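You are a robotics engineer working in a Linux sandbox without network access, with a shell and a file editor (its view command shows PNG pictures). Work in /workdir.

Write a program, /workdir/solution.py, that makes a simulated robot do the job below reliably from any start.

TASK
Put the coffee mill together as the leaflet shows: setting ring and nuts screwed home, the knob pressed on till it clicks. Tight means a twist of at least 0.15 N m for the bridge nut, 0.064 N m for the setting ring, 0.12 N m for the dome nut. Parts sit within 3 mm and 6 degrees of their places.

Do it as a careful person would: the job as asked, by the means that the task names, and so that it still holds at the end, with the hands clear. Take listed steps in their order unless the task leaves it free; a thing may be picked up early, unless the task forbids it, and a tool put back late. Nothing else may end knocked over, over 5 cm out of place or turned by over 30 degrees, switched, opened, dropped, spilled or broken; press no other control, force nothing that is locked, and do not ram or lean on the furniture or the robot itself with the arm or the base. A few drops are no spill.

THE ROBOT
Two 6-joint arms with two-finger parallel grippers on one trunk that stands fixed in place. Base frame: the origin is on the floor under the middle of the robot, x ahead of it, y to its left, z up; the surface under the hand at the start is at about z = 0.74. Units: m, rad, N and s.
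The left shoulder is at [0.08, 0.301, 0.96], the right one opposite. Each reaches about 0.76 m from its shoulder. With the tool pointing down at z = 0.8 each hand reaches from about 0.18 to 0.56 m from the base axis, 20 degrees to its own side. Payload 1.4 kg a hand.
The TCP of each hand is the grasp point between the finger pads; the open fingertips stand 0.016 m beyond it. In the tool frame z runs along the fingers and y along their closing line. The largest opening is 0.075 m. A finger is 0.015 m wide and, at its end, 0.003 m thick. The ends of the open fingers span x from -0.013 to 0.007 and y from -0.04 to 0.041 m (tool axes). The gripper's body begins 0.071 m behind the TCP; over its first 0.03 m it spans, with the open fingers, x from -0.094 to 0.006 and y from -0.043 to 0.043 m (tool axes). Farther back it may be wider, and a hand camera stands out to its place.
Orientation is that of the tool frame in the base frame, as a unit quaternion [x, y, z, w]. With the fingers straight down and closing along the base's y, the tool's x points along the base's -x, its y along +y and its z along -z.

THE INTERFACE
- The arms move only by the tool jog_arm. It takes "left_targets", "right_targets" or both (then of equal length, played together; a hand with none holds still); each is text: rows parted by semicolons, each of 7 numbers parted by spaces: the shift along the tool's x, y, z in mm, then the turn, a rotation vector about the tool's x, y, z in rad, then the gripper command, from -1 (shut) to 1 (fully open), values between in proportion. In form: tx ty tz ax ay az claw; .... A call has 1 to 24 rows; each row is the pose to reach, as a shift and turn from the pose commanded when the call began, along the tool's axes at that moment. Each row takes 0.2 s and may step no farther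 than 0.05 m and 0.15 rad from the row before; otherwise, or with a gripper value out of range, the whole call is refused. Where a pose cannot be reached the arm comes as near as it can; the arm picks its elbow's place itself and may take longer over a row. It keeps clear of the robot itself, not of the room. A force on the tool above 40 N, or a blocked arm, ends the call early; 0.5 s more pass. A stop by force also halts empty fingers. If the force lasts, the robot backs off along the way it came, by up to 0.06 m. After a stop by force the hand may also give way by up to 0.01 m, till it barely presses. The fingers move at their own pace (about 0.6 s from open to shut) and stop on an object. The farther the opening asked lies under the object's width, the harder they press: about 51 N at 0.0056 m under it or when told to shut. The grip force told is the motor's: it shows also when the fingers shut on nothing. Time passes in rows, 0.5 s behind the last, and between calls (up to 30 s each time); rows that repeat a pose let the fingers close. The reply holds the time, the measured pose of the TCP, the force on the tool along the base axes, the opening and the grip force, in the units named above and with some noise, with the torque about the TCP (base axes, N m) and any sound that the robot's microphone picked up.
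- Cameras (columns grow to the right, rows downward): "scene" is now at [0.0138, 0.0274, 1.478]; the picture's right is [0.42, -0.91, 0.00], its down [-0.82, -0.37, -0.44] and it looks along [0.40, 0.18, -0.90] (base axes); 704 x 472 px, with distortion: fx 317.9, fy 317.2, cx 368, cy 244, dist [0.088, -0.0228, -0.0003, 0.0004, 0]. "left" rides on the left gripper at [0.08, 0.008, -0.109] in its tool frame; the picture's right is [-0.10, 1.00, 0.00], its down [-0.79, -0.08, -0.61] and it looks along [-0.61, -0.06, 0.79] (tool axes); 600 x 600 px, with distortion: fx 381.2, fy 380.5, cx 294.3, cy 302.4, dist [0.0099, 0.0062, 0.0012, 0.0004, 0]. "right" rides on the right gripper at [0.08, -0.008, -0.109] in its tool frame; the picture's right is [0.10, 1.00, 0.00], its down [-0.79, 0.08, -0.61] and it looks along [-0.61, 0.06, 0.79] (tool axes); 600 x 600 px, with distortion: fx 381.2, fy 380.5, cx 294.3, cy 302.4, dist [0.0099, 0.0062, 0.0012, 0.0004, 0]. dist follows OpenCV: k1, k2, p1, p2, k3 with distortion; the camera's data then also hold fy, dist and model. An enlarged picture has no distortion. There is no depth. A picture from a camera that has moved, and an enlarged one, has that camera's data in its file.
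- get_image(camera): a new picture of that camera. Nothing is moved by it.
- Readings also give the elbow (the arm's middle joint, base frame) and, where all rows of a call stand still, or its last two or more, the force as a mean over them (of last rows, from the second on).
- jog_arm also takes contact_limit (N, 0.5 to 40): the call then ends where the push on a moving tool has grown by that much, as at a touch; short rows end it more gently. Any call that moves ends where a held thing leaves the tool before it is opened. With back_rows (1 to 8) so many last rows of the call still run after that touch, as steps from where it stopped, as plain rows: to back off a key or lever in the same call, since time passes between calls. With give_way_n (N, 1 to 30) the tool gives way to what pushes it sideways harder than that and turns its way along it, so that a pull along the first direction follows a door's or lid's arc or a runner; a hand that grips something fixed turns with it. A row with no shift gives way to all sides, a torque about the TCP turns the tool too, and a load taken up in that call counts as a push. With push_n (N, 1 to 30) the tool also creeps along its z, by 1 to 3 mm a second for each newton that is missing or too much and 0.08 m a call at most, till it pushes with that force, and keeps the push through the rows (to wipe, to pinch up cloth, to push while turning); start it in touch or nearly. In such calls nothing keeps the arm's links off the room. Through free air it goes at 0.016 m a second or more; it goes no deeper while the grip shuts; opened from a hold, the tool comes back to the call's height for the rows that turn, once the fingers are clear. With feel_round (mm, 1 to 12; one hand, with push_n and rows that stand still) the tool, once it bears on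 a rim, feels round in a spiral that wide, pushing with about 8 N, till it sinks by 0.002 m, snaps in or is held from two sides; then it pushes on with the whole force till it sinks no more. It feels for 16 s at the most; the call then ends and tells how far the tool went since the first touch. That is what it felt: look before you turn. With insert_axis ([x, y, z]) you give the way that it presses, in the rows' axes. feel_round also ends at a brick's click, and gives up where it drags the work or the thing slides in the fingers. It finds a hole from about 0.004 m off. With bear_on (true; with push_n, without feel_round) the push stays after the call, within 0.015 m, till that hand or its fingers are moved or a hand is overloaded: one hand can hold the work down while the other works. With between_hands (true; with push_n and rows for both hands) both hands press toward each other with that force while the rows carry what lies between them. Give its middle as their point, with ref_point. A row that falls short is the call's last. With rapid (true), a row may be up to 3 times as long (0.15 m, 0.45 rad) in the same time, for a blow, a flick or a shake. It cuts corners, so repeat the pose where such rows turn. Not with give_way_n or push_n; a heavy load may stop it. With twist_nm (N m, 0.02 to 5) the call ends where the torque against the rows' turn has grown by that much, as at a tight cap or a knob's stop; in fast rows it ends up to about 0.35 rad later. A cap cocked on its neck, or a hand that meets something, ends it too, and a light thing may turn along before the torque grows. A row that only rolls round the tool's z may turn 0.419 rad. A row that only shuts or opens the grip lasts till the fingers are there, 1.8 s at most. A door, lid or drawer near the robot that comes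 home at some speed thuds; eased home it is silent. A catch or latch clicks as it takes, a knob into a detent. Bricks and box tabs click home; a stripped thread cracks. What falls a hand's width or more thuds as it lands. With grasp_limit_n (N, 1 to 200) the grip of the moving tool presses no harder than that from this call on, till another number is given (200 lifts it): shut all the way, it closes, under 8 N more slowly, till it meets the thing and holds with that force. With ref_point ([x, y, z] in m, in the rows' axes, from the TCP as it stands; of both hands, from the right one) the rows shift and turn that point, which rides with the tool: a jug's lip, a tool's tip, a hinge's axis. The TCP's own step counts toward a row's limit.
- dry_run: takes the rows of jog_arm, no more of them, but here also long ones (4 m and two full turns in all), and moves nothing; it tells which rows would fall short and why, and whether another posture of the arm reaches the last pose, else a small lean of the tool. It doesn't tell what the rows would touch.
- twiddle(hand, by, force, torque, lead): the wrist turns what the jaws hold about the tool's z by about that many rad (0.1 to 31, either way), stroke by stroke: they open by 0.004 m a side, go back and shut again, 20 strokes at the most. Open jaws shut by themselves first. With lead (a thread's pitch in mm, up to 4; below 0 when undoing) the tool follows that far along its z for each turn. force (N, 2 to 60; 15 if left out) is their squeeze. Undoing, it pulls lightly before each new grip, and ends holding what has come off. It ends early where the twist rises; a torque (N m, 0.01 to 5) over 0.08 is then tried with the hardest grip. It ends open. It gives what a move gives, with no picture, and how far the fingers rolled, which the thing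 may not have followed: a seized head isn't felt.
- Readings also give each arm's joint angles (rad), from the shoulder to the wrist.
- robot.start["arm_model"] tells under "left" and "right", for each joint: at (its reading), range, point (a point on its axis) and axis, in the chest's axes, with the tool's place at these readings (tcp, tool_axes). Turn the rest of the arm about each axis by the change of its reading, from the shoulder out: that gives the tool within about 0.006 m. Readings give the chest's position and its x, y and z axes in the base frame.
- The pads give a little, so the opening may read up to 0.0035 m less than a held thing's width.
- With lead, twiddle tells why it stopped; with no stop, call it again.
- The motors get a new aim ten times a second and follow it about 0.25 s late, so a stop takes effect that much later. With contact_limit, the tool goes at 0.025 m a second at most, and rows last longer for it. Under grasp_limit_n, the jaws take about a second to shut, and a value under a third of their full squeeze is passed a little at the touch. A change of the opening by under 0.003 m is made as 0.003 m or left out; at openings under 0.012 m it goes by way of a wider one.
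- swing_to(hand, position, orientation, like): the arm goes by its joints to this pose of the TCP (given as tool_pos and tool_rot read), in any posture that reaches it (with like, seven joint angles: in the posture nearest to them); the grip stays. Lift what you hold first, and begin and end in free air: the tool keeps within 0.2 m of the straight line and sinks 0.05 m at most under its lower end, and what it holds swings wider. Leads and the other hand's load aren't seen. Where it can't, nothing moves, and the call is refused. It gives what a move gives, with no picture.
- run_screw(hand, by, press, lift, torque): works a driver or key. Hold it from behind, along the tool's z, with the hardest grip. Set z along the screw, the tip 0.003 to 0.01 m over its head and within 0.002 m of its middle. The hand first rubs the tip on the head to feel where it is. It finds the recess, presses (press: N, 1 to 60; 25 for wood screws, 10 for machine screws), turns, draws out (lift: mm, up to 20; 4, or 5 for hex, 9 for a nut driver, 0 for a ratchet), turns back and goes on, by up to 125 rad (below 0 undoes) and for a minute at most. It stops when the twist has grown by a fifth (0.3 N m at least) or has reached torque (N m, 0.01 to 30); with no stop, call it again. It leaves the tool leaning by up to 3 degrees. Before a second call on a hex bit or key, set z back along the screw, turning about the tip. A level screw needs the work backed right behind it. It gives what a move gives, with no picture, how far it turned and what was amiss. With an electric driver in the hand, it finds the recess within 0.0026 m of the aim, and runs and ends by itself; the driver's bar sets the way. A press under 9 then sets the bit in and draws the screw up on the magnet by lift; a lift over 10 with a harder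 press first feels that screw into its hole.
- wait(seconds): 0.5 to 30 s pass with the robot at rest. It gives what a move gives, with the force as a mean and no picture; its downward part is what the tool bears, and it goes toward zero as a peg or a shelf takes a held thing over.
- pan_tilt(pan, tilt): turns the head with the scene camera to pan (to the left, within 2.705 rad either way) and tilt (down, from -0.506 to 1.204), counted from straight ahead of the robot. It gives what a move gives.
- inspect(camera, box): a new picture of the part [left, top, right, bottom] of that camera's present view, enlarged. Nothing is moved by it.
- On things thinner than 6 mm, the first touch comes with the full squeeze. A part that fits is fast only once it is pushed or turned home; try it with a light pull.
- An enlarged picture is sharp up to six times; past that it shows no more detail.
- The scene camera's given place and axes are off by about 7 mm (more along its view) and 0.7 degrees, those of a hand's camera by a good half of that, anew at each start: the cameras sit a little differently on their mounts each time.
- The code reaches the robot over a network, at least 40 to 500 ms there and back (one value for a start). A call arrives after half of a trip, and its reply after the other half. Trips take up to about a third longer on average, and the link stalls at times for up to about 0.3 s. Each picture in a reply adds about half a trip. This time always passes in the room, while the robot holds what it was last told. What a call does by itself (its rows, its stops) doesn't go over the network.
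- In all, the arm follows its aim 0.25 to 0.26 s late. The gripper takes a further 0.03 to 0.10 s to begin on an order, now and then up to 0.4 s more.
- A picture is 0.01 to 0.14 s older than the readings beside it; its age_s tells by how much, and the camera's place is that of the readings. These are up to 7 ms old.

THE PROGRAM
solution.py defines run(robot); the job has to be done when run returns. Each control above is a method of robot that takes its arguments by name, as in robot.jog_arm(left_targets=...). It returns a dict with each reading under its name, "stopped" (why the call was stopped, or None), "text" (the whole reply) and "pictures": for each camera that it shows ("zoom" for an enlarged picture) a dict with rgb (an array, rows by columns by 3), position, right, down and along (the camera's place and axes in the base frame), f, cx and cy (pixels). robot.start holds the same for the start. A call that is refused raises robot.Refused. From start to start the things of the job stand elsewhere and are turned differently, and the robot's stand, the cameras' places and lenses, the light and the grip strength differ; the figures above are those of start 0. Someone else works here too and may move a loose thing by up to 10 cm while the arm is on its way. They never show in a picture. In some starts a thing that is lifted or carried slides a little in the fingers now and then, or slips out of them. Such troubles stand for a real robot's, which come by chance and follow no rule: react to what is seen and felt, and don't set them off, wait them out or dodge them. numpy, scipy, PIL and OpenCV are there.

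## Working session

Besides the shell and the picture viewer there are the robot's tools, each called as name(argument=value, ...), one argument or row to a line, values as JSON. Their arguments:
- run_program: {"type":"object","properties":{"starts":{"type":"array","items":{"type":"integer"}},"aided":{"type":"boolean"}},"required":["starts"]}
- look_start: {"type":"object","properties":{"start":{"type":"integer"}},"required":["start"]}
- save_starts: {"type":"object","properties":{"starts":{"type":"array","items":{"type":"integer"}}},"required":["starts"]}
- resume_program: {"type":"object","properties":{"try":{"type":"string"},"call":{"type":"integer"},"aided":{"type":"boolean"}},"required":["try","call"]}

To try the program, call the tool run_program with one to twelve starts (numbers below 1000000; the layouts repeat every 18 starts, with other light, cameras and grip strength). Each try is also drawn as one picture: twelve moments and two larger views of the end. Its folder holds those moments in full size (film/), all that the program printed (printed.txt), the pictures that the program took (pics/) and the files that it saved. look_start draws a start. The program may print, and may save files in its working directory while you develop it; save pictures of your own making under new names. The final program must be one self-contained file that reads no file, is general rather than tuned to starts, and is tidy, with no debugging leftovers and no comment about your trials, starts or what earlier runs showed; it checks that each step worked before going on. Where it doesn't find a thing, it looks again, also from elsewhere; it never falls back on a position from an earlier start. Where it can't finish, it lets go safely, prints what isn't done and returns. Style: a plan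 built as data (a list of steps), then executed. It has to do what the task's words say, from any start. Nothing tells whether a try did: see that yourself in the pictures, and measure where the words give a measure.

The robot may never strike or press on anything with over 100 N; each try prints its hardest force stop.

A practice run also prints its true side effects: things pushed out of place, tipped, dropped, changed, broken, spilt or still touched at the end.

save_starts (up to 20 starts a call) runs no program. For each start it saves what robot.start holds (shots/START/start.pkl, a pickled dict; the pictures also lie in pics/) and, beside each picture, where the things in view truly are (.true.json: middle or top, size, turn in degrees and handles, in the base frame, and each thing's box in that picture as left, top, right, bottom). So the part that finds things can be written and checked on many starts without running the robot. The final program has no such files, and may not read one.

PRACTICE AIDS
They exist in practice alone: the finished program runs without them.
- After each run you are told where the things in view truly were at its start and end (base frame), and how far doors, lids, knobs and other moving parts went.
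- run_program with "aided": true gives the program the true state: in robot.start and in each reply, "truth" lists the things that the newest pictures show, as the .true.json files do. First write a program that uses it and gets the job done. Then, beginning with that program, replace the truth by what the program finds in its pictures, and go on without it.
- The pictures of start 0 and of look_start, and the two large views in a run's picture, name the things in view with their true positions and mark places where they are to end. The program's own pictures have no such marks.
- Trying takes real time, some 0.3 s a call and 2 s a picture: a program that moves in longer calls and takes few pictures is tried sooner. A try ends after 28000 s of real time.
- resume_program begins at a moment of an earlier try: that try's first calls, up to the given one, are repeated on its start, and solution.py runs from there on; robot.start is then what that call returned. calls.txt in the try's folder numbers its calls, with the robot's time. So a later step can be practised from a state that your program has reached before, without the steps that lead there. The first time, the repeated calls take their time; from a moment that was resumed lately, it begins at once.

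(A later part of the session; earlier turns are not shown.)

```bash
cd /workdir; cat src/70_eyes.py src/72_search.py
```

```text
# ---------------------------------------------------------------- looking

Sighting = collections.namedtuple('Sighting', 'fit good')


class Eyes:
    """Takes pictures and lets the belief learn from them."""

    def __init__(self, rig):
        self.rig, self.world, self.belief = rig, rig.world, rig.world.belief
        self.whole = {camera: View(picture) for camera, picture in rig.robot.start['pictures'].items()}

    def camera(self, view):
        if view.camera == 'scene':
            return self.belief.follow(self.belief.fixed(view.told), 'scene camera')
        return self.world.arms[view.camera].camera()

    def picture(self, camera, points=None, least=150):
        """A new picture, enlarged around the points if any are given."""
        whole, robot = self.whole[camera], self.rig.robot
        whole.camera = camera
        if points is None:
            view = View(robot.get_image(camera=camera)['pictures'][camera])
        else:
            whole.T = self.camera(whole).T
            pixels = np.clip(whole.project(points), 0, whole.size)
            aspect = whole.size / whole.size[0]
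            half = min(max((np.ptp(pixels, axis=0) / aspect).max() * 0.55 + 12, least / 2), whole.size[0] / 2) * aspect
            middle = np.clip((pixels.min(0) + pixels.max(0)) / 2, half, whole.size - half)
            view = View(robot.inspect(camera=camera, box=np.r_[middle - half, middle + half].astype(int).tolist())
                        ['pictures']['zoom'])
        view.camera, whole.told = camera, view.told
        if camera != 'scene':
            arm = self.world.arms[camera]
            arm.read(view.told @ inv(arm.mount))
        view.T = self.camera(view).T
        return view

    def mosaic(self, points, f=1600.0):
        """One sharp picture from the head of all that lies around the points, put together from enlarged ones."""
        whole = self.whole['scene']
        whole.T = self.camera(whole).T
        pixels, size = np.clip(whole.project(points), 1, whole.size - 1), whole.size * whole.f / f
        low = np.minimum(pixels.min(0), whole.size - size)
        high = np.maximum(pixels.max(0) - size, low)
        corners = itertools.product(*map(np.linspace, low, high, np.ceil((high - low) / size / 0.9).astype(int) + 1))
        boxes = [np.r_[at, at + size].astype(int).tolist() for at in corners
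                 if ((pixels >= at) & (pixels <= at + size)).all(1).any()]
        tiles = [self.rig.robot.inspect(camera='scene', box=box)['pictures']['zoom'] for box in boxes]
        view = stitched(tiles, f)
        view.camera = 'scene'
        view.T = self.camera(view).T
        return view

    def blinds(self, view):
        """The parts of the robot that may hide something in a view."""
        solids = [(PLATE, pose())]
        for hand, arm in self.world.arms.items():
            solids += arm.solids()[:2 if hand == view.camera else None]
        return solids

    def in_the_way(self, view, body, blinds):
        back = inv(view.T)
        return [(shape, back @ T) for shape, T in blinds + [(other.shape, other.T) for other in self.world.known(body)]]

    def share_shown(self, view, body, blinds):
        """How much of a body is within a view and not hidden by anything else."""
        points = apply(inv(view.T) @ body.T, body.shape.skin[0][::4])
        return np.mean(view.within(view.pixels(points)) & ~hidden(points, self.in_the_way(view, body, blinds), 0.004))

    def fit(self, view, body, blinds):
        frame = body.frame().seen_from(self.camera(view))
        return frame, match(view, body.shape, frame.T, self.belief.doubt(frame), self.in_the_way(view, body, blinds))

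    def measure(self, view, body, blinds, least=0.4):
        """Fit a body to a view, and learn from that if the fit is good. Returns the fit and whether it was."""
        frame, fit = self.fit(view, body, blinds)
        good = bool(fit) and fit.quality >= least and fit.surprise < 30
        if good:
            self.belief.learn(frame.J, fit.information, fit.pull)
            view.T = self.camera(view).T
        return Sighting(fit, good)

    def follow_slide(self, view, body, pinch):
        """Allow for a slide in the fingers if the picture is explained clearly better by one."""
        blinds, before = self.blinds(view), self.belief.P.copy()
        merits = []
        for shifts, turns in ((0, 0), ((2.5 * MM, 0.3 * MM, 2.5 * MM), (0.02, 0.1, 0.02))):
            body.unsettle(shifts, turns, pinch)
            fit = self.fit(view, body, blinds)[1]
            merits.append(fit.merit() if fit else -1)
        if merits[1] < merits[0] + 0.06:
            self.belief.P = before

    def measure_all(self, view, bodies, blinds):
        """Measure the bodies in turn. Returns how well those on the table fit, and the good fits by body."""
        seen = {body: self.measure(view, body, blinds) for body in bodies}
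        tried = [each for body, each in seen.items() if each.fit and not isinstance(body.parent, Arm)]
        weights = [min(len(fit.trace.points), 100) + 1 for fit, _ in tried]
        score = np.average([fit.quality * good for fit, good in tried], weights=weights) if len(tried) > 1 else 1.0
        return score, {body: fit for body, (fit, good) in seen.items() if good}

    def take_in(self, view, apart=()):
        """Learn from all known things that show in a view. Returns the good fits by body.

        Where a hand's wide view shows little as expected, its arm or the mill may be farther off than was thought."""
        blinds, case, sizes = self.blinds(view), self.world['case'], {}
        for body in self.world.known(self.world['leaflet'], *apart):
            pixels = view.project(apply(body.T, body.shape.skin[0]))
            pixels = pixels[view.within(pixels)]
            if len(pixels) > (8 if body.kind in BOARDS else 60):
                sizes[body] = body.kind not in BOARDS, np.ptp(pixels, axis=0).sum() * len(pixels)
        shown, before = sorted(sizes, key=sizes.get, reverse=True), self.belief.state()
        score, fits = self.measure_all(view, shown, blinds)
        if score > 0.44 or view.camera == 'scene' or view.f > 1.2 * self.whole[view.camera].f:
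            return fits
        best = max(score + 0.12, 0.42), fits, self.belief.state()
        guesses = [(self.world.arms[view.camera].unlearn, body) for body in shown if not isinstance(body.parent, Arm)][:4]
        guesses += [(lambda: case.unsettle((12 * MM, 12 * MM, 0), (0, 0, 0.08)), case)] * (case in shown and not case.parent)
        for loosen, anchor in guesses:
            self.belief.restore(before)
            loosen()
            trial = self.measure_all(view, sorted(shown, key=lambda body: body is not anchor), blinds)
            best = max(best, (*trial, self.belief.state()), key=first)
        self.belief.restore(best[2])
        view.T = self.camera(view).T
        return best[1]

    def look(self, arm, *bodies):
        """Look at these bodies with a hand's camera. Returns the good fits by body."""
        points = np.vstack([apply(body.T, body.shape.corners) for body in bodies]) if bodies else None
        return self.take_in(self.picture(arm.hand, points, 200))

    def glance(self, body):
        """Look at a body from the head, which sees across the hands' line of sight."""
        return self.take_in(self.picture('scene', apply(body.T, body.shape.corners), 118))

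    def find_fingers(self, arm):
        """Learn from the fingers' outline how the hand's camera really sits."""
        tips = [(x, y, z) for x in (-0.02, 0.007) for y in (-arm.opening / 2, arm.opening / 2) for z in (-0.02, TIP)]
        view = self.picture(arm.hand, apply(arm.T, tips), 230)
        frame = arm.frame().seen_from(arm.camera())
        fit = match(view, fingers_shape(arm.opening), frame.T, self.belief.doubt(frame), [(PALM, frame.T @ shift(z=0.012))])
        if fit and fit.quality > 0.25:
            self.belief.learn(frame.J, fit.information, fit.pull)
# ---------------------------------------------------------------- finding things in a picture

# The materials' colours (see hues) less that of the table, and how much they vary.
COLOURS = {'table': ((0, 0, 0), (0.035, 0.04, 0.25)), 'pine': ((-0.11, -0.02, 0.1), (0.03, 0.04, 0.25)),
           'paper': ((-0.21, -0.31, 0.25), (0.05, 0.06, 0.25)), 'black': ((-0.2, -0.33, -0.75), (0.06, 0.08, 0.35)),
           'brass': ((0.12, 0.7, -0.4), (0.13, 0.27, 0.5)), 'copper': ((0.32, 0.27, -0.3), (0.1, 0.15, 0.4)),
           'oak': ((0.08, 0.08, -0.55), (0.05, 0.07, 0.33)), 'red': ((0.67, -0.26, -0.64), (0.14, 0.08, 0.35)),
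           'steel': ((-0.13, -0.2, -0.1), (0.1, 0.15, 0.5)), 'walnut': ((0.14, -0.02, -0.95), (0.1, 0.15, 0.45))}
# The part of the room in which things are looked for: least and greatest x and y.
WORKPLACE = np.array([(0.13, -0.55), (0.74, 0.8)])


def hues(rgb):
    """The logarithms of red over green, of green over blue, and of green."""
    return cv2.transform(np.log(rgb.astype(np.float32) + 6), np.array([(1.0, -1, 0), (0, 1, -1), (0, 1, 0)]))


def density(colours, material):
    mean, deviations = np.float32(COLOURS[material])
    return np.exp(-0.5 * (((colours - mean) / deviations) ** 2).sum(-1)) / deviations.prod()


class Palette:
    """A small copy of a view: how much each pixel looks like each material, and which pixels are not yet explained."""

    def __init__(self, world, view, blinds):
        self.world, self.view = world, view
        zoom = view.f * max(-view.T[2, 2], 0.5) / (view.T[2, 3] - TABLE)
        self.scale = min(1.0, 500 / zoom)
        self.zoom = zoom * self.scale
        small = cv2.resize(view.rgb, None, fx=self.scale, fy=self.scale, interpolation=cv2.INTER_AREA)
        self.free = cv2.erode(np.uint8(small.any(-1)), np.ones((3, 3)))
        self.cover(blinds + [(body.shape, body.T) for body in world.known() if body.kind not in BOARDS])
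        colours = hues(small)
        colours -= self.cast(colours) if self.free.any() else 0
        densities = {material: density(colours, material) for material in COLOURS}
        wood = densities['table'] + densities['pine']
        self.likeness = {material: d / (wood + d * (material != 'pine') + 3) for material, d in densities.items()}
        top = cv2.morphologyEx(np.uint8(wood > 150), cv2.MORPH_OPEN, np.ones((9, 9)))
        if top.any():
            cv2.fillConvexPoly(top, cv2.convexHull(cv2.findNonZero(top)), 1)
            self.free &= cv2.dilate(top, np.ones((13, 13)))
        xx, xy, yy = gradients(np.log(np.float32(small) + 25))
        self.edginess = np.dstack([xx, xy, yy]) * ((xx + yy) / ((xx + yy) ** 2 + 0.13 ** 4))[..., None]

    def cover(self, solids):
        """Nothing else is to be found where these solids show."""
        for shape, T in solids:
            tris = apply(inv(self.view.T) @ T, shape.tris)
            for tri in np.clip(self.view.pixels(tris[tris[..., 2].min(1) > 0.005]) * self.scale, -5000, 5000):
                cv2.fillConvexPoly(self.free, np.int32(np.rint(tri)), 0)

    def cast(self, colours):
        """The table's colour in this light."""
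        rows, columns = (each[::7] for each in np.nonzero(self.free))
        ground = self.view.on_level(np.c_[columns, rows] / self.scale, TABLE)
        outward = (np.abs(ground[:, :2] - WORKPLACE.mean(0)) / np.ptp(WORKPLACE, axis=0)).max(1)
        middle = np.argsort(outward)[:max((outward < 0.5).sum() // 2, 50)]
        seen = colours[rows[middle], columns[middle]]
        pine = 0.02 + 0.96 * (self.world.floor(ground[middle]) > TABLE) if all(self.world[b].known for b in BOARDS) else 0.5
        return max((np.median(seen, 0) + (redder, 0, 0) for redder in np.arange(-0.04, 0.14, 0.01)), key=lambda cast:
                   np.log(pine * density(seen - cast, 'pine') + (1 - pine) * density(seen - cast, 'table') + 30).sum())

    def likely_pixels(self, body):
        """Where a body's colours gather and, unless it is large, edges run all ways."""
        shape = body.shape

        def gathered(values):
            return cv2.GaussianBlur(np.float32(values), (0, 0), np.sqrt(shape.area.sum()) * self.zoom / 6.5)

        score = gathered(self.free * np.max([self.likeness[material] for material in set(shape.paint)], 0))
        if body.kind not in FACING:
            xx, xy, yy = gathered(self.edginess * cv2.erode(self.free, np.ones((5, 5)))[..., None]).transpose(2, 0, 1)
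            score = (score + 0.05) * (xx + yy - np.hypot(xx - yy, 2 * xy))
        spots = [at for at in summits(score, 4 if shape.radius > 0.07 else 8) if score[at] > score.max() / 20]
        if body.kind in BOARDS:
            spots = sorted(spots[:2], key=lambda at: at[1], reverse=body.kind == 'right board')[:1]
        return (np.reshape(spots, (-1, 2))[:, ::-1] + 0.5) / self.scale - 0.5

    def tint(self, shape, T):
        """How well the picture's colours go with a shape at T, from 0 to 1."""
        points, which = apply(T, shape.skin[0]), shape.skin[1]
        facing = np.maximum((unit(self.view.T[:3, 3] - points) * (shape.normals[which] @ T[:3, :3].T)).sum(1), 0)
        pixels = self.view.project(points)
        columns, rows = np.clip((pixels + 0.5) * self.scale, 0, np.array(self.free.shape[::-1]) - 1).astype(int).T
        like = sum(self.likeness[material][rows, columns] * (shape.paint[which] == material) for material in set(shape.paint))
        shown = facing * self.view.within(pixels) * self.free[rows, columns]
        return float(like @ shown / max(shown.sum(), 0.6 * facing.sum()))


@dataclasses.dataclass
class Rest:
    """A way in which a shape may lie; by how much its height and tilt may differ from that, and how unusual it is."""
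    shape: Shape
    middle: np.ndarray
    turn: np.ndarray
    rise: float
    tilt: float
    odd: float

    @property
    def T(self):
        return shift(*self.middle) @ self.turn @ shift(*-self.shape.centre)

    def doubt(self, aside):
        return about_point(apply(self.turn, self.shape.centre), (aside, aside, self.rise), (self.tilt, self.tilt, 0.2))


Find = collections.namedtuple('Find', 'merit fit rest')


class Search:
    """Finds things in a view. Colour suggests where to look; the outline tells what lies there, and how."""

    def __init__(self, eyes, view, by_colour=True):
        self.eyes, self.world, self.view, self.blinds = eyes, eyes.world, view, eyes.blinds(view)
        self.palette = Palette(self.world, view, self.blinds) if by_colour else None

    def tint(self, shape, T):
        return self.palette.tint(shape, T) if self.palette else 1.0

    def rests(self, body, pixel):
        """The ways in which a body may lie with its middle at a pixel."""
        world, view, shape = self.world, self.view, body.shape
        spot = view.on_level(pixel, TABLE + BOARD / 2 + min(shape.centre[2], 0.02))
        ring = level(circle(shape.radius + 0.004, 16), 0) * (shape.radius < 0.1)
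        floors = world.floor(spot + ring)
        downhill = (floors.max() - floors) @ ring
        fixtures = [apply(world[name].T, world[name].cloud) for name in BOARDS if world[name].known and body.kind in ON_RESTS]
        spot = view.on_level(pixel, TABLE + BOARD + REST + shape.centre[2])
        raised = any(np.linalg.norm((points - spot)[:, :2], axis=1).min() < 0.6 * shape.radius for points in fixtures)
        for T, leaning, odd in postures(body.kind, downhill):
            height = -apply(T, shape.corners - shape.centre)[:, 2].min()
            floor = TABLE if leaning else world.floor(view.on_level([pixel], TABLE + BOARD + height))[0] + REST * raised
            tilt = 0.12 if norm(downhill) or abs(T[2, 2]) < 0.9 else 0.04 if body.kind in ON_RESTS else 0.01
            yield Rest(shape, view.on_level(pixel, floor + height), T, 0.005 if norm(downhill) else 0.0007, tilt, odd)

    def propped(self, rest, pixel):
        """The ways in which a rest may be tipped by something under one side."""
        radius = rest.shape.radius
        middle, most = self.view.on_level(pixel, rest.middle[2] + 0.005), min(0.02 / radius, 0.5)
        return [Rest(rest.shape, middle, turn(*way * most * share, spin) @ rest.turn, 0.005, 0.1, rest.odd + 0.05)
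                for way in circle(1, 8) for share in (0.5, 1) for spin in (-0.08, 0, 0.08)]

    def guesses(self, body, pixel, reach, rests=None):
        """Each rest near a pixel, slid to where its outline lies best on the picture's edges, with a score."""
        view, shape, found = self.view, body.shape, []
        rests = rests or list(self.rests(body, pixel))
        size = shape.radius * view.f / max(apply(inv(view.T), rests[0].middle)[2], 0.05)
        scale = min(1.0, (36 if shape.radius > 0.05 else 22) / size)
        edges = EdgeMap(view, pixel - 2 * size, pixel + 2 * size, scale)
        span = int(reach * size * scale) + 1
        for rest in rests:
            trace = Trace(view, shape, inv(view.T) @ rest.T, (), 60)
            if len(trace.points) > 15:
                score = edges.slide(trace.pixels, trace.normals, (span, span))
                at = np.unravel_index(score.argmax(), score.shape)
                rest.middle = view.on_level(pixel + (np.array(at[::-1]) - span) / scale, rest.middle[2])
                found.append((score[at] + 0.3 * min(self.tint(shape, rest.T), 0.6) - rest.odd, rest, 1.6 / scale))
        return sorted(found, key=first, reverse=True)

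    def best(self, body, pixels):
        """The best find of a body near any of the pixels."""
        view, shape, belief, camera = self.view, body.shape, self.world.belief, self.eyes.camera(self.view)
        others, axes = self.eyes.in_the_way(view, body, self.blinds), twice(view.T[:3, :3].T)

        def fitted(rest, start, width):
            frame = belief.fixed(rest.T).seen_from(camera)
            fit = Fit(view, shape, start, frame.T, axes @ rest.doubt(0.02) @ axes.T + belief.doubt(frame), others, width)
            colour = min(1.0, 0.25 + 5 * shape.radius + 1.6 * self.tint(shape, view.T @ fit.T))
            refuted = any(norm(rest.middle - spot) < 0.02 for spot in body.missed_at)
            return Find((fit.merit() - rest.odd) * colour - 0.08 * refuted, fit, rest)

        def refined(finds):
            best = max(finds, key=first, default=Find(0.0, None, None))
            if best.merit < 0.2:
                return best
            starts, width = likely_starts(view, best.fit.trace, axes @ best.rest.doubt(0.1 * shape.radius) @ axes.T / 6)
            return max([best] + [fitted(best.rest, start, width) for start in starts], key=first)

        rough = sorted((guess for pixel in pixels for guess in self.guesses(body, pixel, 0.8)[:1]), key=first, reverse=True)
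        finds = [fitted(rest, inv(view.T) @ rest.T, width) for score, near, _ in rough[:3] if score > rough[0][0] - 0.15
                 for _, rest, width in self.guesses(body, view.project(near.middle), 0.25)[:6]]
        best = refined(finds)
        if 0.2 < best.merit < 0.5 and body.kind not in (*FACING, 'case'):
            pixel = view.pixels(apply(best.fit.T, shape.centre))
            propped = self.guesses(body, pixel, 0.25, self.propped(best.rest, pixel))[:4]
            best = max(best, refined([fitted(rest, inv(view.T) @ rest.T, width) for _, rest, width in propped]), key=first)
        return best

    def find(self, body):
        """Look for a body all over the view, and learn its pose if it is there."""
        find = self.best(body, self.palette.likely_pixels(body))
        if find.merit > (0.36 if body.shape.radius > 0.04 else 0.45):
            self.adopt(body, find)
            self.palette.cover([] if body.kind in BOARDS else [(body.shape, body.T)])

    def adopt(self, body, find):
        before = self.world.belief.values.get(body.name, pose())
        body.put(find.rest.T, find.rest.doubt(0.02))
        self.world.belief.learn(body.frame().seen_from(self.eyes.camera(self.view)).J, find.fit.information, find.fit.pull)
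        self.world.keep_above_floor(body)
        if body.kind == 'case':
            askew = yaw_of(inv(body.local) @ before)
            covered = any(other.parent is body for other in self.world.known())
            body.respin(askew - wrap(askew, np.pi / 2 if covered else np.pi))
        self.view.T = self.eyes.camera(self.view).T
```

```bash
cd /workdir; cat src/78_finder.py src/80_hands.py src/55_match.py
```

```text
# ---------------------------------------------------------------- looking for things

class Lost(Trouble):
    """A body is not where it was thought to be."""

    def __init__(self, body, how):
        super().__init__(f'the {body.name} {how}')
        self.body = body


def table_grid(step):
    return np.array([(*spot, TABLE) for spot in itertools.product(*map(np.arange, *WORKPLACE + step / 2, (step, step)))])


class Finder:
    """Looks for things with the head, and with the hands where the head does not see them."""

    def __init__(self, rig, eyes):
        self.rig, self.eyes, self.world = rig, eyes, rig.world

    def missing(self):
        """The things that are not known, in the order in which they are best looked for."""
        return sorted((body for body in self.world.bodies.values() if not body.known), key=lambda body: -body.shape.radius)

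    def search(self, view):
        """Learn from all that is known in a view, forget what should show in it and does not, and look for the rest."""
        fits, blinds = self.eyes.take_in(view), self.eyes.blinds(view)
        for body in self.world.known(*fits):
            if not body.parent and body.kind not in FACING and self.eyes.share_shown(view, body, blinds) > 0.8:
                body.known = False
        search = Search(self.eyes, view)
        for body in self.missing():
            if body.kind not in FACING or body.kind in BOARDS and view.camera == 'scene':
                search.find(body)

    def survey(self):
        """Look over the whole table with the head."""
        rig, eyes, leaflet = self.rig, self.eyes, self.world['leaflet']
        for arm in self.world.arms.values():
            rig.park(arm)
        rig.call('pan_tilt', pan=0.15, tilt=1.05)
        whole = eyes.picture('scene')
        if not (leaflet.known and eyes.measure(whole, leaflet, eyes.blinds(whole)).good):
            leaflet.known = False
            Search(eyes, whole).find(leaflet)
        self.search(eyes.mosaic(table_grid(0.02)))

    def view_of(self, arm, point, distance, azimuths=ALL_ROUND, slants=(0.1, 0.4, 0.65, 0.9)):
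        """Move a hand so that its camera looks at a point from one of these sides. Returns its picture, or None."""
        world = self.world
        solids = [(body.shape, body.T) for body in world.known() if norm(apply(body.T, body.shape.centre) - point) > 0.03]
        cameras = [shift(*point) @ turn(z=azimuth) @ turn(y=slant) @ shift(z=distance) @ DOWN @ turn(z=roll - np.pi / 2)
                   for azimuth in azimuths for slant in slants for roll in (-0.4, 0, 0.4)]
        cameras = [T for T in cameras if not hidden(apply(inv(T), [point]), [(s, inv(T) @ at) for s, at in solids], 0.02)[0]]
        if not cameras:
            return None
        grip = types.SimpleNamespace(tool=inv(arm.mount), opening=WIDEST, width=WIDEST, back=-0.02, cost=0.0)
        holds = Holds(world, arm, Station(cameras, 0 * UP), [grip], world.obstacles(arm, arms=False))
        if (at := holds.best()) is None:
            return None
        self.rig.park(world.other(arm))
        self.rig.travel(arm, arm.solve(holds.tools[at]), WIDEST)
        return self.eyes.picture(arm.hand)

    def seek(self, body):
        """Find a body: from the head, then with a hand wherever the head's view is blocked, then all over."""
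        world, eyes = self.world, self.eyes
        if not body.known:
            self.survey()
        if body.known:
            return
        head, spots = inv(eyes.whole['scene'].told), table_grid(0.015)
        solids = [(other.shape, head @ other.T) for other in world.known() if other.kind not in FACING]
        wanted = 0.05 + hidden(apply(head, spots), solids) * (world.elbow_room(spots) > 0.012)
        near = cKDTree(spots).query_ball_point(spots, 0.13)
        for _ in range(9):
            k = np.argmax([wanted[each].sum() for each in near])
            spot = np.average(spots[near[k]], 0, wanted[near[k]] ** 2)
            wanted[near[k]] *= 0.1
            arm = min(world.arms.values(), key=lambda arm: norm(foot(arm.hand) - spot) + bool(arm.load))
            if not world.other(arm).load and (view := self.view_of(arm, spot + UP * 0.015, 0.25)):
                self.search(view)
            if body.known:
                return
        raise Trouble(f'the {body.name} is nowhere to be seen')

    def confirm(self, arm, body):
        """Look closely at a body with a hand that is over it. Tells whether it lies about as was thought."""
        eyes, before = self.eyes, body.T
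        wide = eyes.picture(arm.hand)
        seen = body in eyes.take_in(wide)
        view = eyes.picture(arm.hand, apply(body.T, body.shape.corners), 200)
        fit = eyes.take_in(view).get(body)
        if body.shape.turned and not body.parent and (seen or fit):
            search = Search(eyes, view, by_colour=False)
            find = search.best(body, [view.project(apply(body.T, body.shape.centre))])
            if find.merit > max(fit.quality + 0.04 if fit else 0, 0.5):
                search.adopt(body, find)
        elif not (seen or fit):
            body.known = False
            Search(eyes, wide).find(body)
        if not body.known:
            body.missed_at.append(apply(before, body.shape.centre))
            raise Lost(body, 'is not where it was')
        body.missed_at.clear()
        moved = gap(*(T @ shift(*body.shape.centre) for T in (stood(body.T, before, body.shape.turned), body.T)))
        return norm(moved[:3]) < 0.007 and abs(moved[2]) < 0.004 and norm(moved[3:]) < 0.1

    def close_up(self, body):
        """Learn better how a body lies, with the nearer hand."""
        middle = apply(body.T, body.shape.centre)
        arm = min(self.world.arms.values(), key=lambda arm: norm(foot(arm.hand) - middle))
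        if self.view_of(arm, middle, 0.2):
            self.confirm(arm, body)

    def face_case(self):
        """From above the case looks the same when turned half round. See from the sides where its opening is."""
        eyes, case, votes = self.eyes, self.world['case'], []
        for hand, askew in zip(['right', 'left'] * 3, (0.2, 0.2, 0.5, 0.5, 0.75, 0.75)):
            sides = yaw_of(case.T) + np.add.outer((-np.pi / 2, np.pi / 2), (-askew, askew)).ravel()
            view = self.view_of(self.world.arms[hand], apply(case.T, (0, 0, 0.04)), 0.26, sides, (0.65, 0.8, 0.95, 1.1))
            if view and case not in eyes.take_in(view):
                raise Lost(case, 'is not where it was')
            if view:
                view = eyes.picture(hand, apply(case.T, case.shape.corners))
                eyes.take_in(view)
                votes.append(preference(view, case.shape, [inv(view.T) @ case.T @ turn(z=half) for half in (0, np.pi)],
                                        eyes.in_the_way(view, case, eyes.blinds(view))))
            if len(votes) > 1 and abs(sum(votes)) > 0.3:
                return case.respin(np.pi * (sum(votes) < 0))
        raise Trouble('the case does not show its opening')
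# ---------------------------------------------------------------- taking up and putting down

ROUGH = (1.2 * MM, 1.2 * MM, 3 * MM, 0.025, 0.025, 0.025)


class Hands:
    """Moves things about, watching them all the way."""

    def __init__(self, rig, eyes):
        self.rig, self.eyes, self.world, self.belief = rig, eyes, rig.world, rig.world.belief
        self.finder = Finder(rig, eyes)

    def approach(self, arm, body, grip, tool):
        """Bring the open hand before a body, to grip it with the tool at this pose. Tells whether that still suits."""
        if body.shape.turned:
            body.respin(yaw_of(inv(body.T) @ tool @ inv(grip.tool)))
        self.rig.park(self.world.other(arm))
        self.rig.travel(arm, arm.nearest(tool @ shift(z=-grip.back)), grip.opening)
        suits = self.finder.confirm(arm, body)
        if body.shape.turned:
            body.respin(yaw_of(inv(body.T) @ tool @ inv(grip.tool)))
        return suits

    def take(self, arm, body, grip):
        """Close the fingers on a body that lies before them."""
        rig, eyes = self.rig, self.eyes
        for back in (grip.back, grip.back - 0.016):
            rig.glide(arm, body.T @ grip.tool @ shift(z=-back))
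            eyes.look(arm, body)
        rig.settle(arm, body.T @ grip.tool @ shift(z=-back), tolerances=ROUGH)
        rig.glide(arm, body.T @ grip.tool @ shift(z=-0.001), pace=0.3)
        eyes.look(arm, body)
        rig.settle(arm, body.T @ grip.tool, tolerances=(1.1 * MM, 1.1 * MM, 0.7 * MM, 0.025, 0.025, 0.025))
        rig.grip(arm, 0.0, 200 if body.kind == 'case' else 40)
        if not -0.0045 < arm.opening - grip.width < 0.003:
            rig.grip(arm, grip.opening)
            rig.glide(arm, arm.T @ shift(z=-grip.back))
            raise Lost(body, 'is not between the fingers')
        body.hand_to(arm)
        arm.load, arm.grip = body, grip
        body.unsettle((0.3 * MM, 1.5 * MM, 0.3 * MM), (0.04, 0.012, 0.04), grip.place[:3, 3])
        self.between_pads(body, grip)
        if body.kind == 'funnel':
            body.unsettle(0.5 * MM, 0.1, grip.place[:3, 3])

    def between_pads(self, body, grip):
        """The pads centre what they hold, and square up its flat or straight sides."""
        place = self.belief.follow(self.belief.fixed(pose()), body.name) @ grip.place
        axes = place.T[:3, {'knob': [], 'bridge': [2], 'crank': [2]}.get(body.kind, [0, 2])].T
        self.belief.observe(np.vstack([place.J[1], np.cross(axes, (0, 1, 0)) @ place.J[3:]]),
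                            -np.r_[place.T[1, 3], axes[:, 1]], [0.25 * MM] + [0.015] * len(axes))

    def watch(self, arm, least=300):
        """Look at what an arm holds and at what is around it. The body may have slid in the fingers, or out."""
        body, eyes = arm.load, self.eyes
        if arm.opening < arm.grip.width * 0.5 - 0.001:
            body.hand_to(None)
            arm.load = None
            raise Lost(body, 'has slipped out of the fingers')
        view = eyes.picture(arm.hand, apply(body.T, body.shape.corners), least)
        eyes.follow_slide(view, body, arm.grip.place[:3, 3])
        return eyes.take_in(view)

    def lift(self, arm, way):
        self.rig.glide(arm, shift(*way) @ arm.T, pace=0.4)
        arm.load.unsettle(0.2 * MM, 0.015, arm.grip.place[:3, 3])
        self.watch(arm, 200)

    def carry(self, arm, T):
        """Bring the held body to about this pose. Returns the good fits of a look around there."""
        try:
            self.rig.travel(arm, arm.nearest(T @ inv(arm.load.local)))
        finally:
            fits = self.watch(arm, 600)
        return fits

    def hold_at(self, arm, *stations):
        """The station and the pose that are best for a body as an arm holds it. The fingers may have to stop a little short."""
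        grips, obstacles = [copy.copy(arm.grip) for _ in range(3)], self.world.obstacles(arm, arms=False)
        for short, grip in enumerate(grips):
            grip.tool, grip.cost = inv(arm.load.local) @ shift(z=-1.5 * short * MM), 2 * short
        options = [Holds(self.world, arm, station, grips, obstacles) for station in stations]
        for holds in sorted(options, key=lambda holds: holds.costs.min()):
            if (at := holds.best()) is not None:
                return holds.station, holds.station.poses[at[0]]
        raise Trouble(f'the {arm.load.name} cannot be put there as it is held')

    def let_go(self, arm, parent=None, fall=0.0):
        body, grip = arm.load, arm.grip
        body.hand_to(parent)
        arm.load = None
        self.rig.grip(arm, grip.opening)
        body.sink(fall)
        body.unsettle((0.7 * MM, 0.7 * MM, 1.5 * MM), 0.03)
        self.rig.glide(arm, arm.T @ shift(z=-grip.back), pace=0.4)

    def put_down(self, arm, *stations):
        rig, body = self.rig, arm.load
        station, goal = self.hold_at(arm, *stations)
        self.carry(arm, shift(*station.way) @ goal)
        for height, pace in ((0.004, 0.4), (-0.002, 0.15)):
            rig.glide(arm, shift(z=height) @ goal @ inv(body.local), pace=pace)
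        self.let_go(arm)
        if goal[2, 2] > 0.99 and body.kind != 'crank':
            body.level_at(goal[2, 3], 0.3 * MM)
        self.finder.confirm(arm, body)

    def set_aside(self, body):
        """Put a body on a free spot, if need be just as it is held."""
        stations = stages(self.world, body)
        arm = body.parent if isinstance(body.parent, Arm) else self.fetch(body, stations[0])
        as_held = [shift(z=0.004) @ rested(body.shape, T @ body.T) for T in spun(pose(), 12)]
        self.put_down(arm, *stations, *(Station(shift(*spot) @ as_held, cost=20) for spot in free_spots(self.world, body)[0]))

    def fetch(self, body, station):
        """Get hold of a body in a way that will do at the station, changing hands or grips if need be."""
        if isinstance(arm := body.parent, Arm):
            with contextlib.suppress(Trouble):
                if arm.grip.misses < 2 and self.hold_at(arm, station):
                    return arm
            self.set_aside(body)
        changes = 0
        for _ in range(12):
            self.finder.seek(body)
            way = station.way if body.parent else UP * 0.025
            try:
                arm, grip, tool, stop = route(self.world, body, station, CHANGE_OF_GRIP * (1 + changes ** 2))
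            except Trouble:
                self.finder.close_up(body)
                raise
            if self.approach(arm, body, grip, tool):
                self.take(arm, body, grip)
                self.lift(arm, way)
                if stop is station:
                    return arm
                self.put_down(arm, stop)
                changes += 1
        raise Trouble(f'no good hold on the {body.name}')
# ---------------------------------------------------------------- fitting a shape to a picture

class Trace:
    """The visible edges of a shape at T (camera's frame), and how a nudge of T would move them across themselves."""

    def __init__(self, view, shape, T, others, count=160):
        self.view, self.shape = view, shape
        self.points, self.edges = visible_edges(view, shape, T, others, count)
        self.move(T)

    def move(self, T):
        view, shape = self.view, self.shape
        self.T = T
        there = apply(T, self.points)
        self.pixels = view.pixels(there)
        self.normals = edge_normals(view, shape, T, self.points, self.edges)
        self.zoom = view.f / max(np.median(there[:, 2]), 0.03) if len(there) else 1.0
        push = np.c_[self.normals, -(self.normals * there[:, :2]).sum(1) / there[:, 2]] * view.f / there[:, 2:]
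        twist = np.cross(there - T[:3, 3], push)
        if shape.turned:
            twist -= np.outer(twist @ T[:3, 2], T[:3, 2])
        swell = (push * (unit(shape.sides[self.edges].sum(1)) @ T[:3, :3].T)).sum(1)
        self.slopes = np.c_[push, twist, swell]


class Fit:
    """A shape drawn onto the edges of a picture, beginning at start. It is expected at mean, with that doubt.

    A seventh unknown lets the shape swell a little, so that bevels and glare do not pass for distance."""

    def __init__(self, view, shape, start, mean, doubt, others, width):
        stiffness = np.linalg.inv(np.pad(doubt, (0, 1)) + spread([2e-5] * 3, [2e-4] * 3, 1.5e-4))
        trace = Trace(view, shape, start, others)
        self.T, self.quality, self.trace = start, 0.0, trace
        finest = max(0.8, 0.16 * MM * trace.zoom)
        widths = np.geomspace(max(width, finest), finest, 2 + int(2 * np.log2(max(width / finest, 1))))
        for k, width in enumerate(widths):
            if k and k == len(widths) - 2:
                trace = Trace(view, shape, self.T, others)
            if len(trace.points) < 12:
                return
            trace.move(self.T)
            J = trace.slopes
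            offsets, strengths = peaks(view.contrast(trace.pixels, trace.normals, int(3 * width + 2)))
            home, step = np.r_[gap(self.T, mean), 0], np.zeros(7)
            for _ in range(4):
                near = strengths * np.exp(-0.5 * ((offsets - (J @ step)[:, None]) / width) ** 2)
                total = near.sum(1)
                found, trust = (near * offsets).sum(1) / (total + 1e-12), total / (total + 0.15)
                weights = trust * min(0.25, 16 / len(J)) / width ** 2
                information, pull = J.T @ (J * weights[:, None]), J.T @ (weights * found)
                step = np.linalg.solve(information * 8 + stiffness, pull * 8 + stiffness @ home)
            self.T = nudged(self.T, step[:6])
        self.trace, self.hits = trace, near.max(1)
        self.quality = float(self.hits.mean())
        share = information[:6, 6] / (information[6, 6] + stiffness[6, 6])
        self.information = information[:6, :6] - np.outer(share, information[6, :6])
        self.pull = pull[:6] - share * pull[6] - self.information @ home[:6]
        moved = np.linalg.solve(self.information + stiffness[:6, :6], self.pull)
        self.surprise = float(moved @ stiffness[:6, :6] @ moved)

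    def merit(self):
        return self.quality - 0.006 * self.surprise if self.quality else -1.0


def likely_starts(view, trace, doubt, count=3):
    """Poses within the doubt at which the traced edges lie best on those of the picture."""
    T, pixels = trace.T, trace.pixels
    there = apply(T, trace.points)
    centre = there.mean(0)
    flat = np.c_[np.eye(2), -centre[:2] / centre[2]] * view.f / centre[2]
    slide = flat @ np.c_[np.eye(3), -skew(centre - T[:3, 3])]
    scatter = slide @ doubt @ slide.T + np.eye(2)
    gain = doubt @ slide.T @ np.linalg.inv(scatter)
    sizes, ways = np.linalg.eigh(doubt - gain @ slide @ doubt)
    root = ways * np.sqrt(np.maximum(sizes, 0))
    _, bends, modes = np.linalg.svd(trace.slopes[:, :6] @ root / np.sqrt(len(pixels)), full_matrices=False)
    scale = min(1.0, 1 / (trace.shape.grain * trace.zoom) * 1.3, 3.0 / max(bends[0], 1e-3))
    steps = [np.linspace(-2.4, 2.4, n + 1)[:-1] + 2.4 / n for n in np.clip(bends[:3] * scale, 0, 3).round().astype(int) * 2 + 1]
    reach = np.minimum(np.sqrt(np.diag(scatter)) * 3.5 + 2, 200)
    edges = EdgeMap(view, pixels.min(0) - reach - 3 * bends[0], pixels.max(0) + reach + 3 * bends[0], scale)
    reach = np.ceil(reach * scale).astype(int)
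    shifts = np.stack(np.meshgrid(*(np.arange(-r, r + 1) / scale for r in reach)), -1)
    unlikely = 0.006 * np.einsum('ijk,kl,ijl->ij', shifts, np.linalg.inv(scatter), shifts)
    some = np.linspace(0, len(pixels) - 1, min(len(pixels), 70)).astype(int)
    found = []
    for amounts in itertools.product(*steps):
        bend = root @ modes[:3].T @ amounts
        score = edges.slide(view.pixels(apply(nudged(T, bend), trace.points[some])), trace.normals[some], reach)
        score = score - unlikely - 0.006 * np.dot(amounts, amounts)
        found += [(score[at], bend + gain @ shifts[at]) for at in summits(score, count)]
    found.sort(key=first, reverse=True)
    kept = []
    for score, nudge in found:
        apart = (np.sqrt(np.mean((trace.slopes[:, :6] @ (nudge - other)) ** 2)) * scale > 1.6 for other in kept)
        if len(kept) < count and score > found[0][0] - 0.12 and all(apart):
            kept.append(nudge)
    return [nudged(T, nudge) for nudge in kept], 1.6 / scale


def summits(score, count):
    """Where a table has its highest local maxima."""
    score = np.ascontiguousarray(score, np.float32)
    rows, columns = np.nonzero(score >= cv2.dilate(score, np.ones((5, 5), np.uint8)))
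    best = np.argsort(-score[rows, columns])[:count]
    return list(zip(rows[best], columns[best]))


def match(view, shape, T, doubt, others):
    """The best fit of a shape that is expected at T (camera's frame), or None if too little of it shows."""
    trace = Trace(view, shape, T, others)
    if len(trace.points) < 16:
        return None
    slopes = trace.slopes[:, :6]
    width = 1.5 * np.sqrt(np.mean(((slopes @ doubt) * slopes).sum(1)))
    starts = [T]
    if width > max(2.0, 0.6 * shape.grain * trace.zoom):
        starts, width = likely_starts(view, trace, doubt)
    return max((Fit(view, shape, start, T, doubt, others, width) for start in starts), key=Fit.merit)


def preference(view, shape, poses, others):
    """By how much the edges that only the first of two poses has are seen better than those that only the second has."""
    traces, seen = [Trace(view, shape, T, others, 700) for T in poses], []
    for trace, other in (traces, traces[::-1]):
        own = cKDTree(other.pixels).query(trace.pixels)[0] > 2 * MM * trace.zoom
        offsets, strengths = peaks(view.contrast(trace.pixels, trace.normals, 6))
        hits = (strengths * np.exp(-0.5 * (offsets / (0.7 * MM * trace.zoom)) ** 2)).max(1)
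        seen.append(np.mean([*hits[own], *[0.3] * 6]))
    return seen[0] - seen[1]
```

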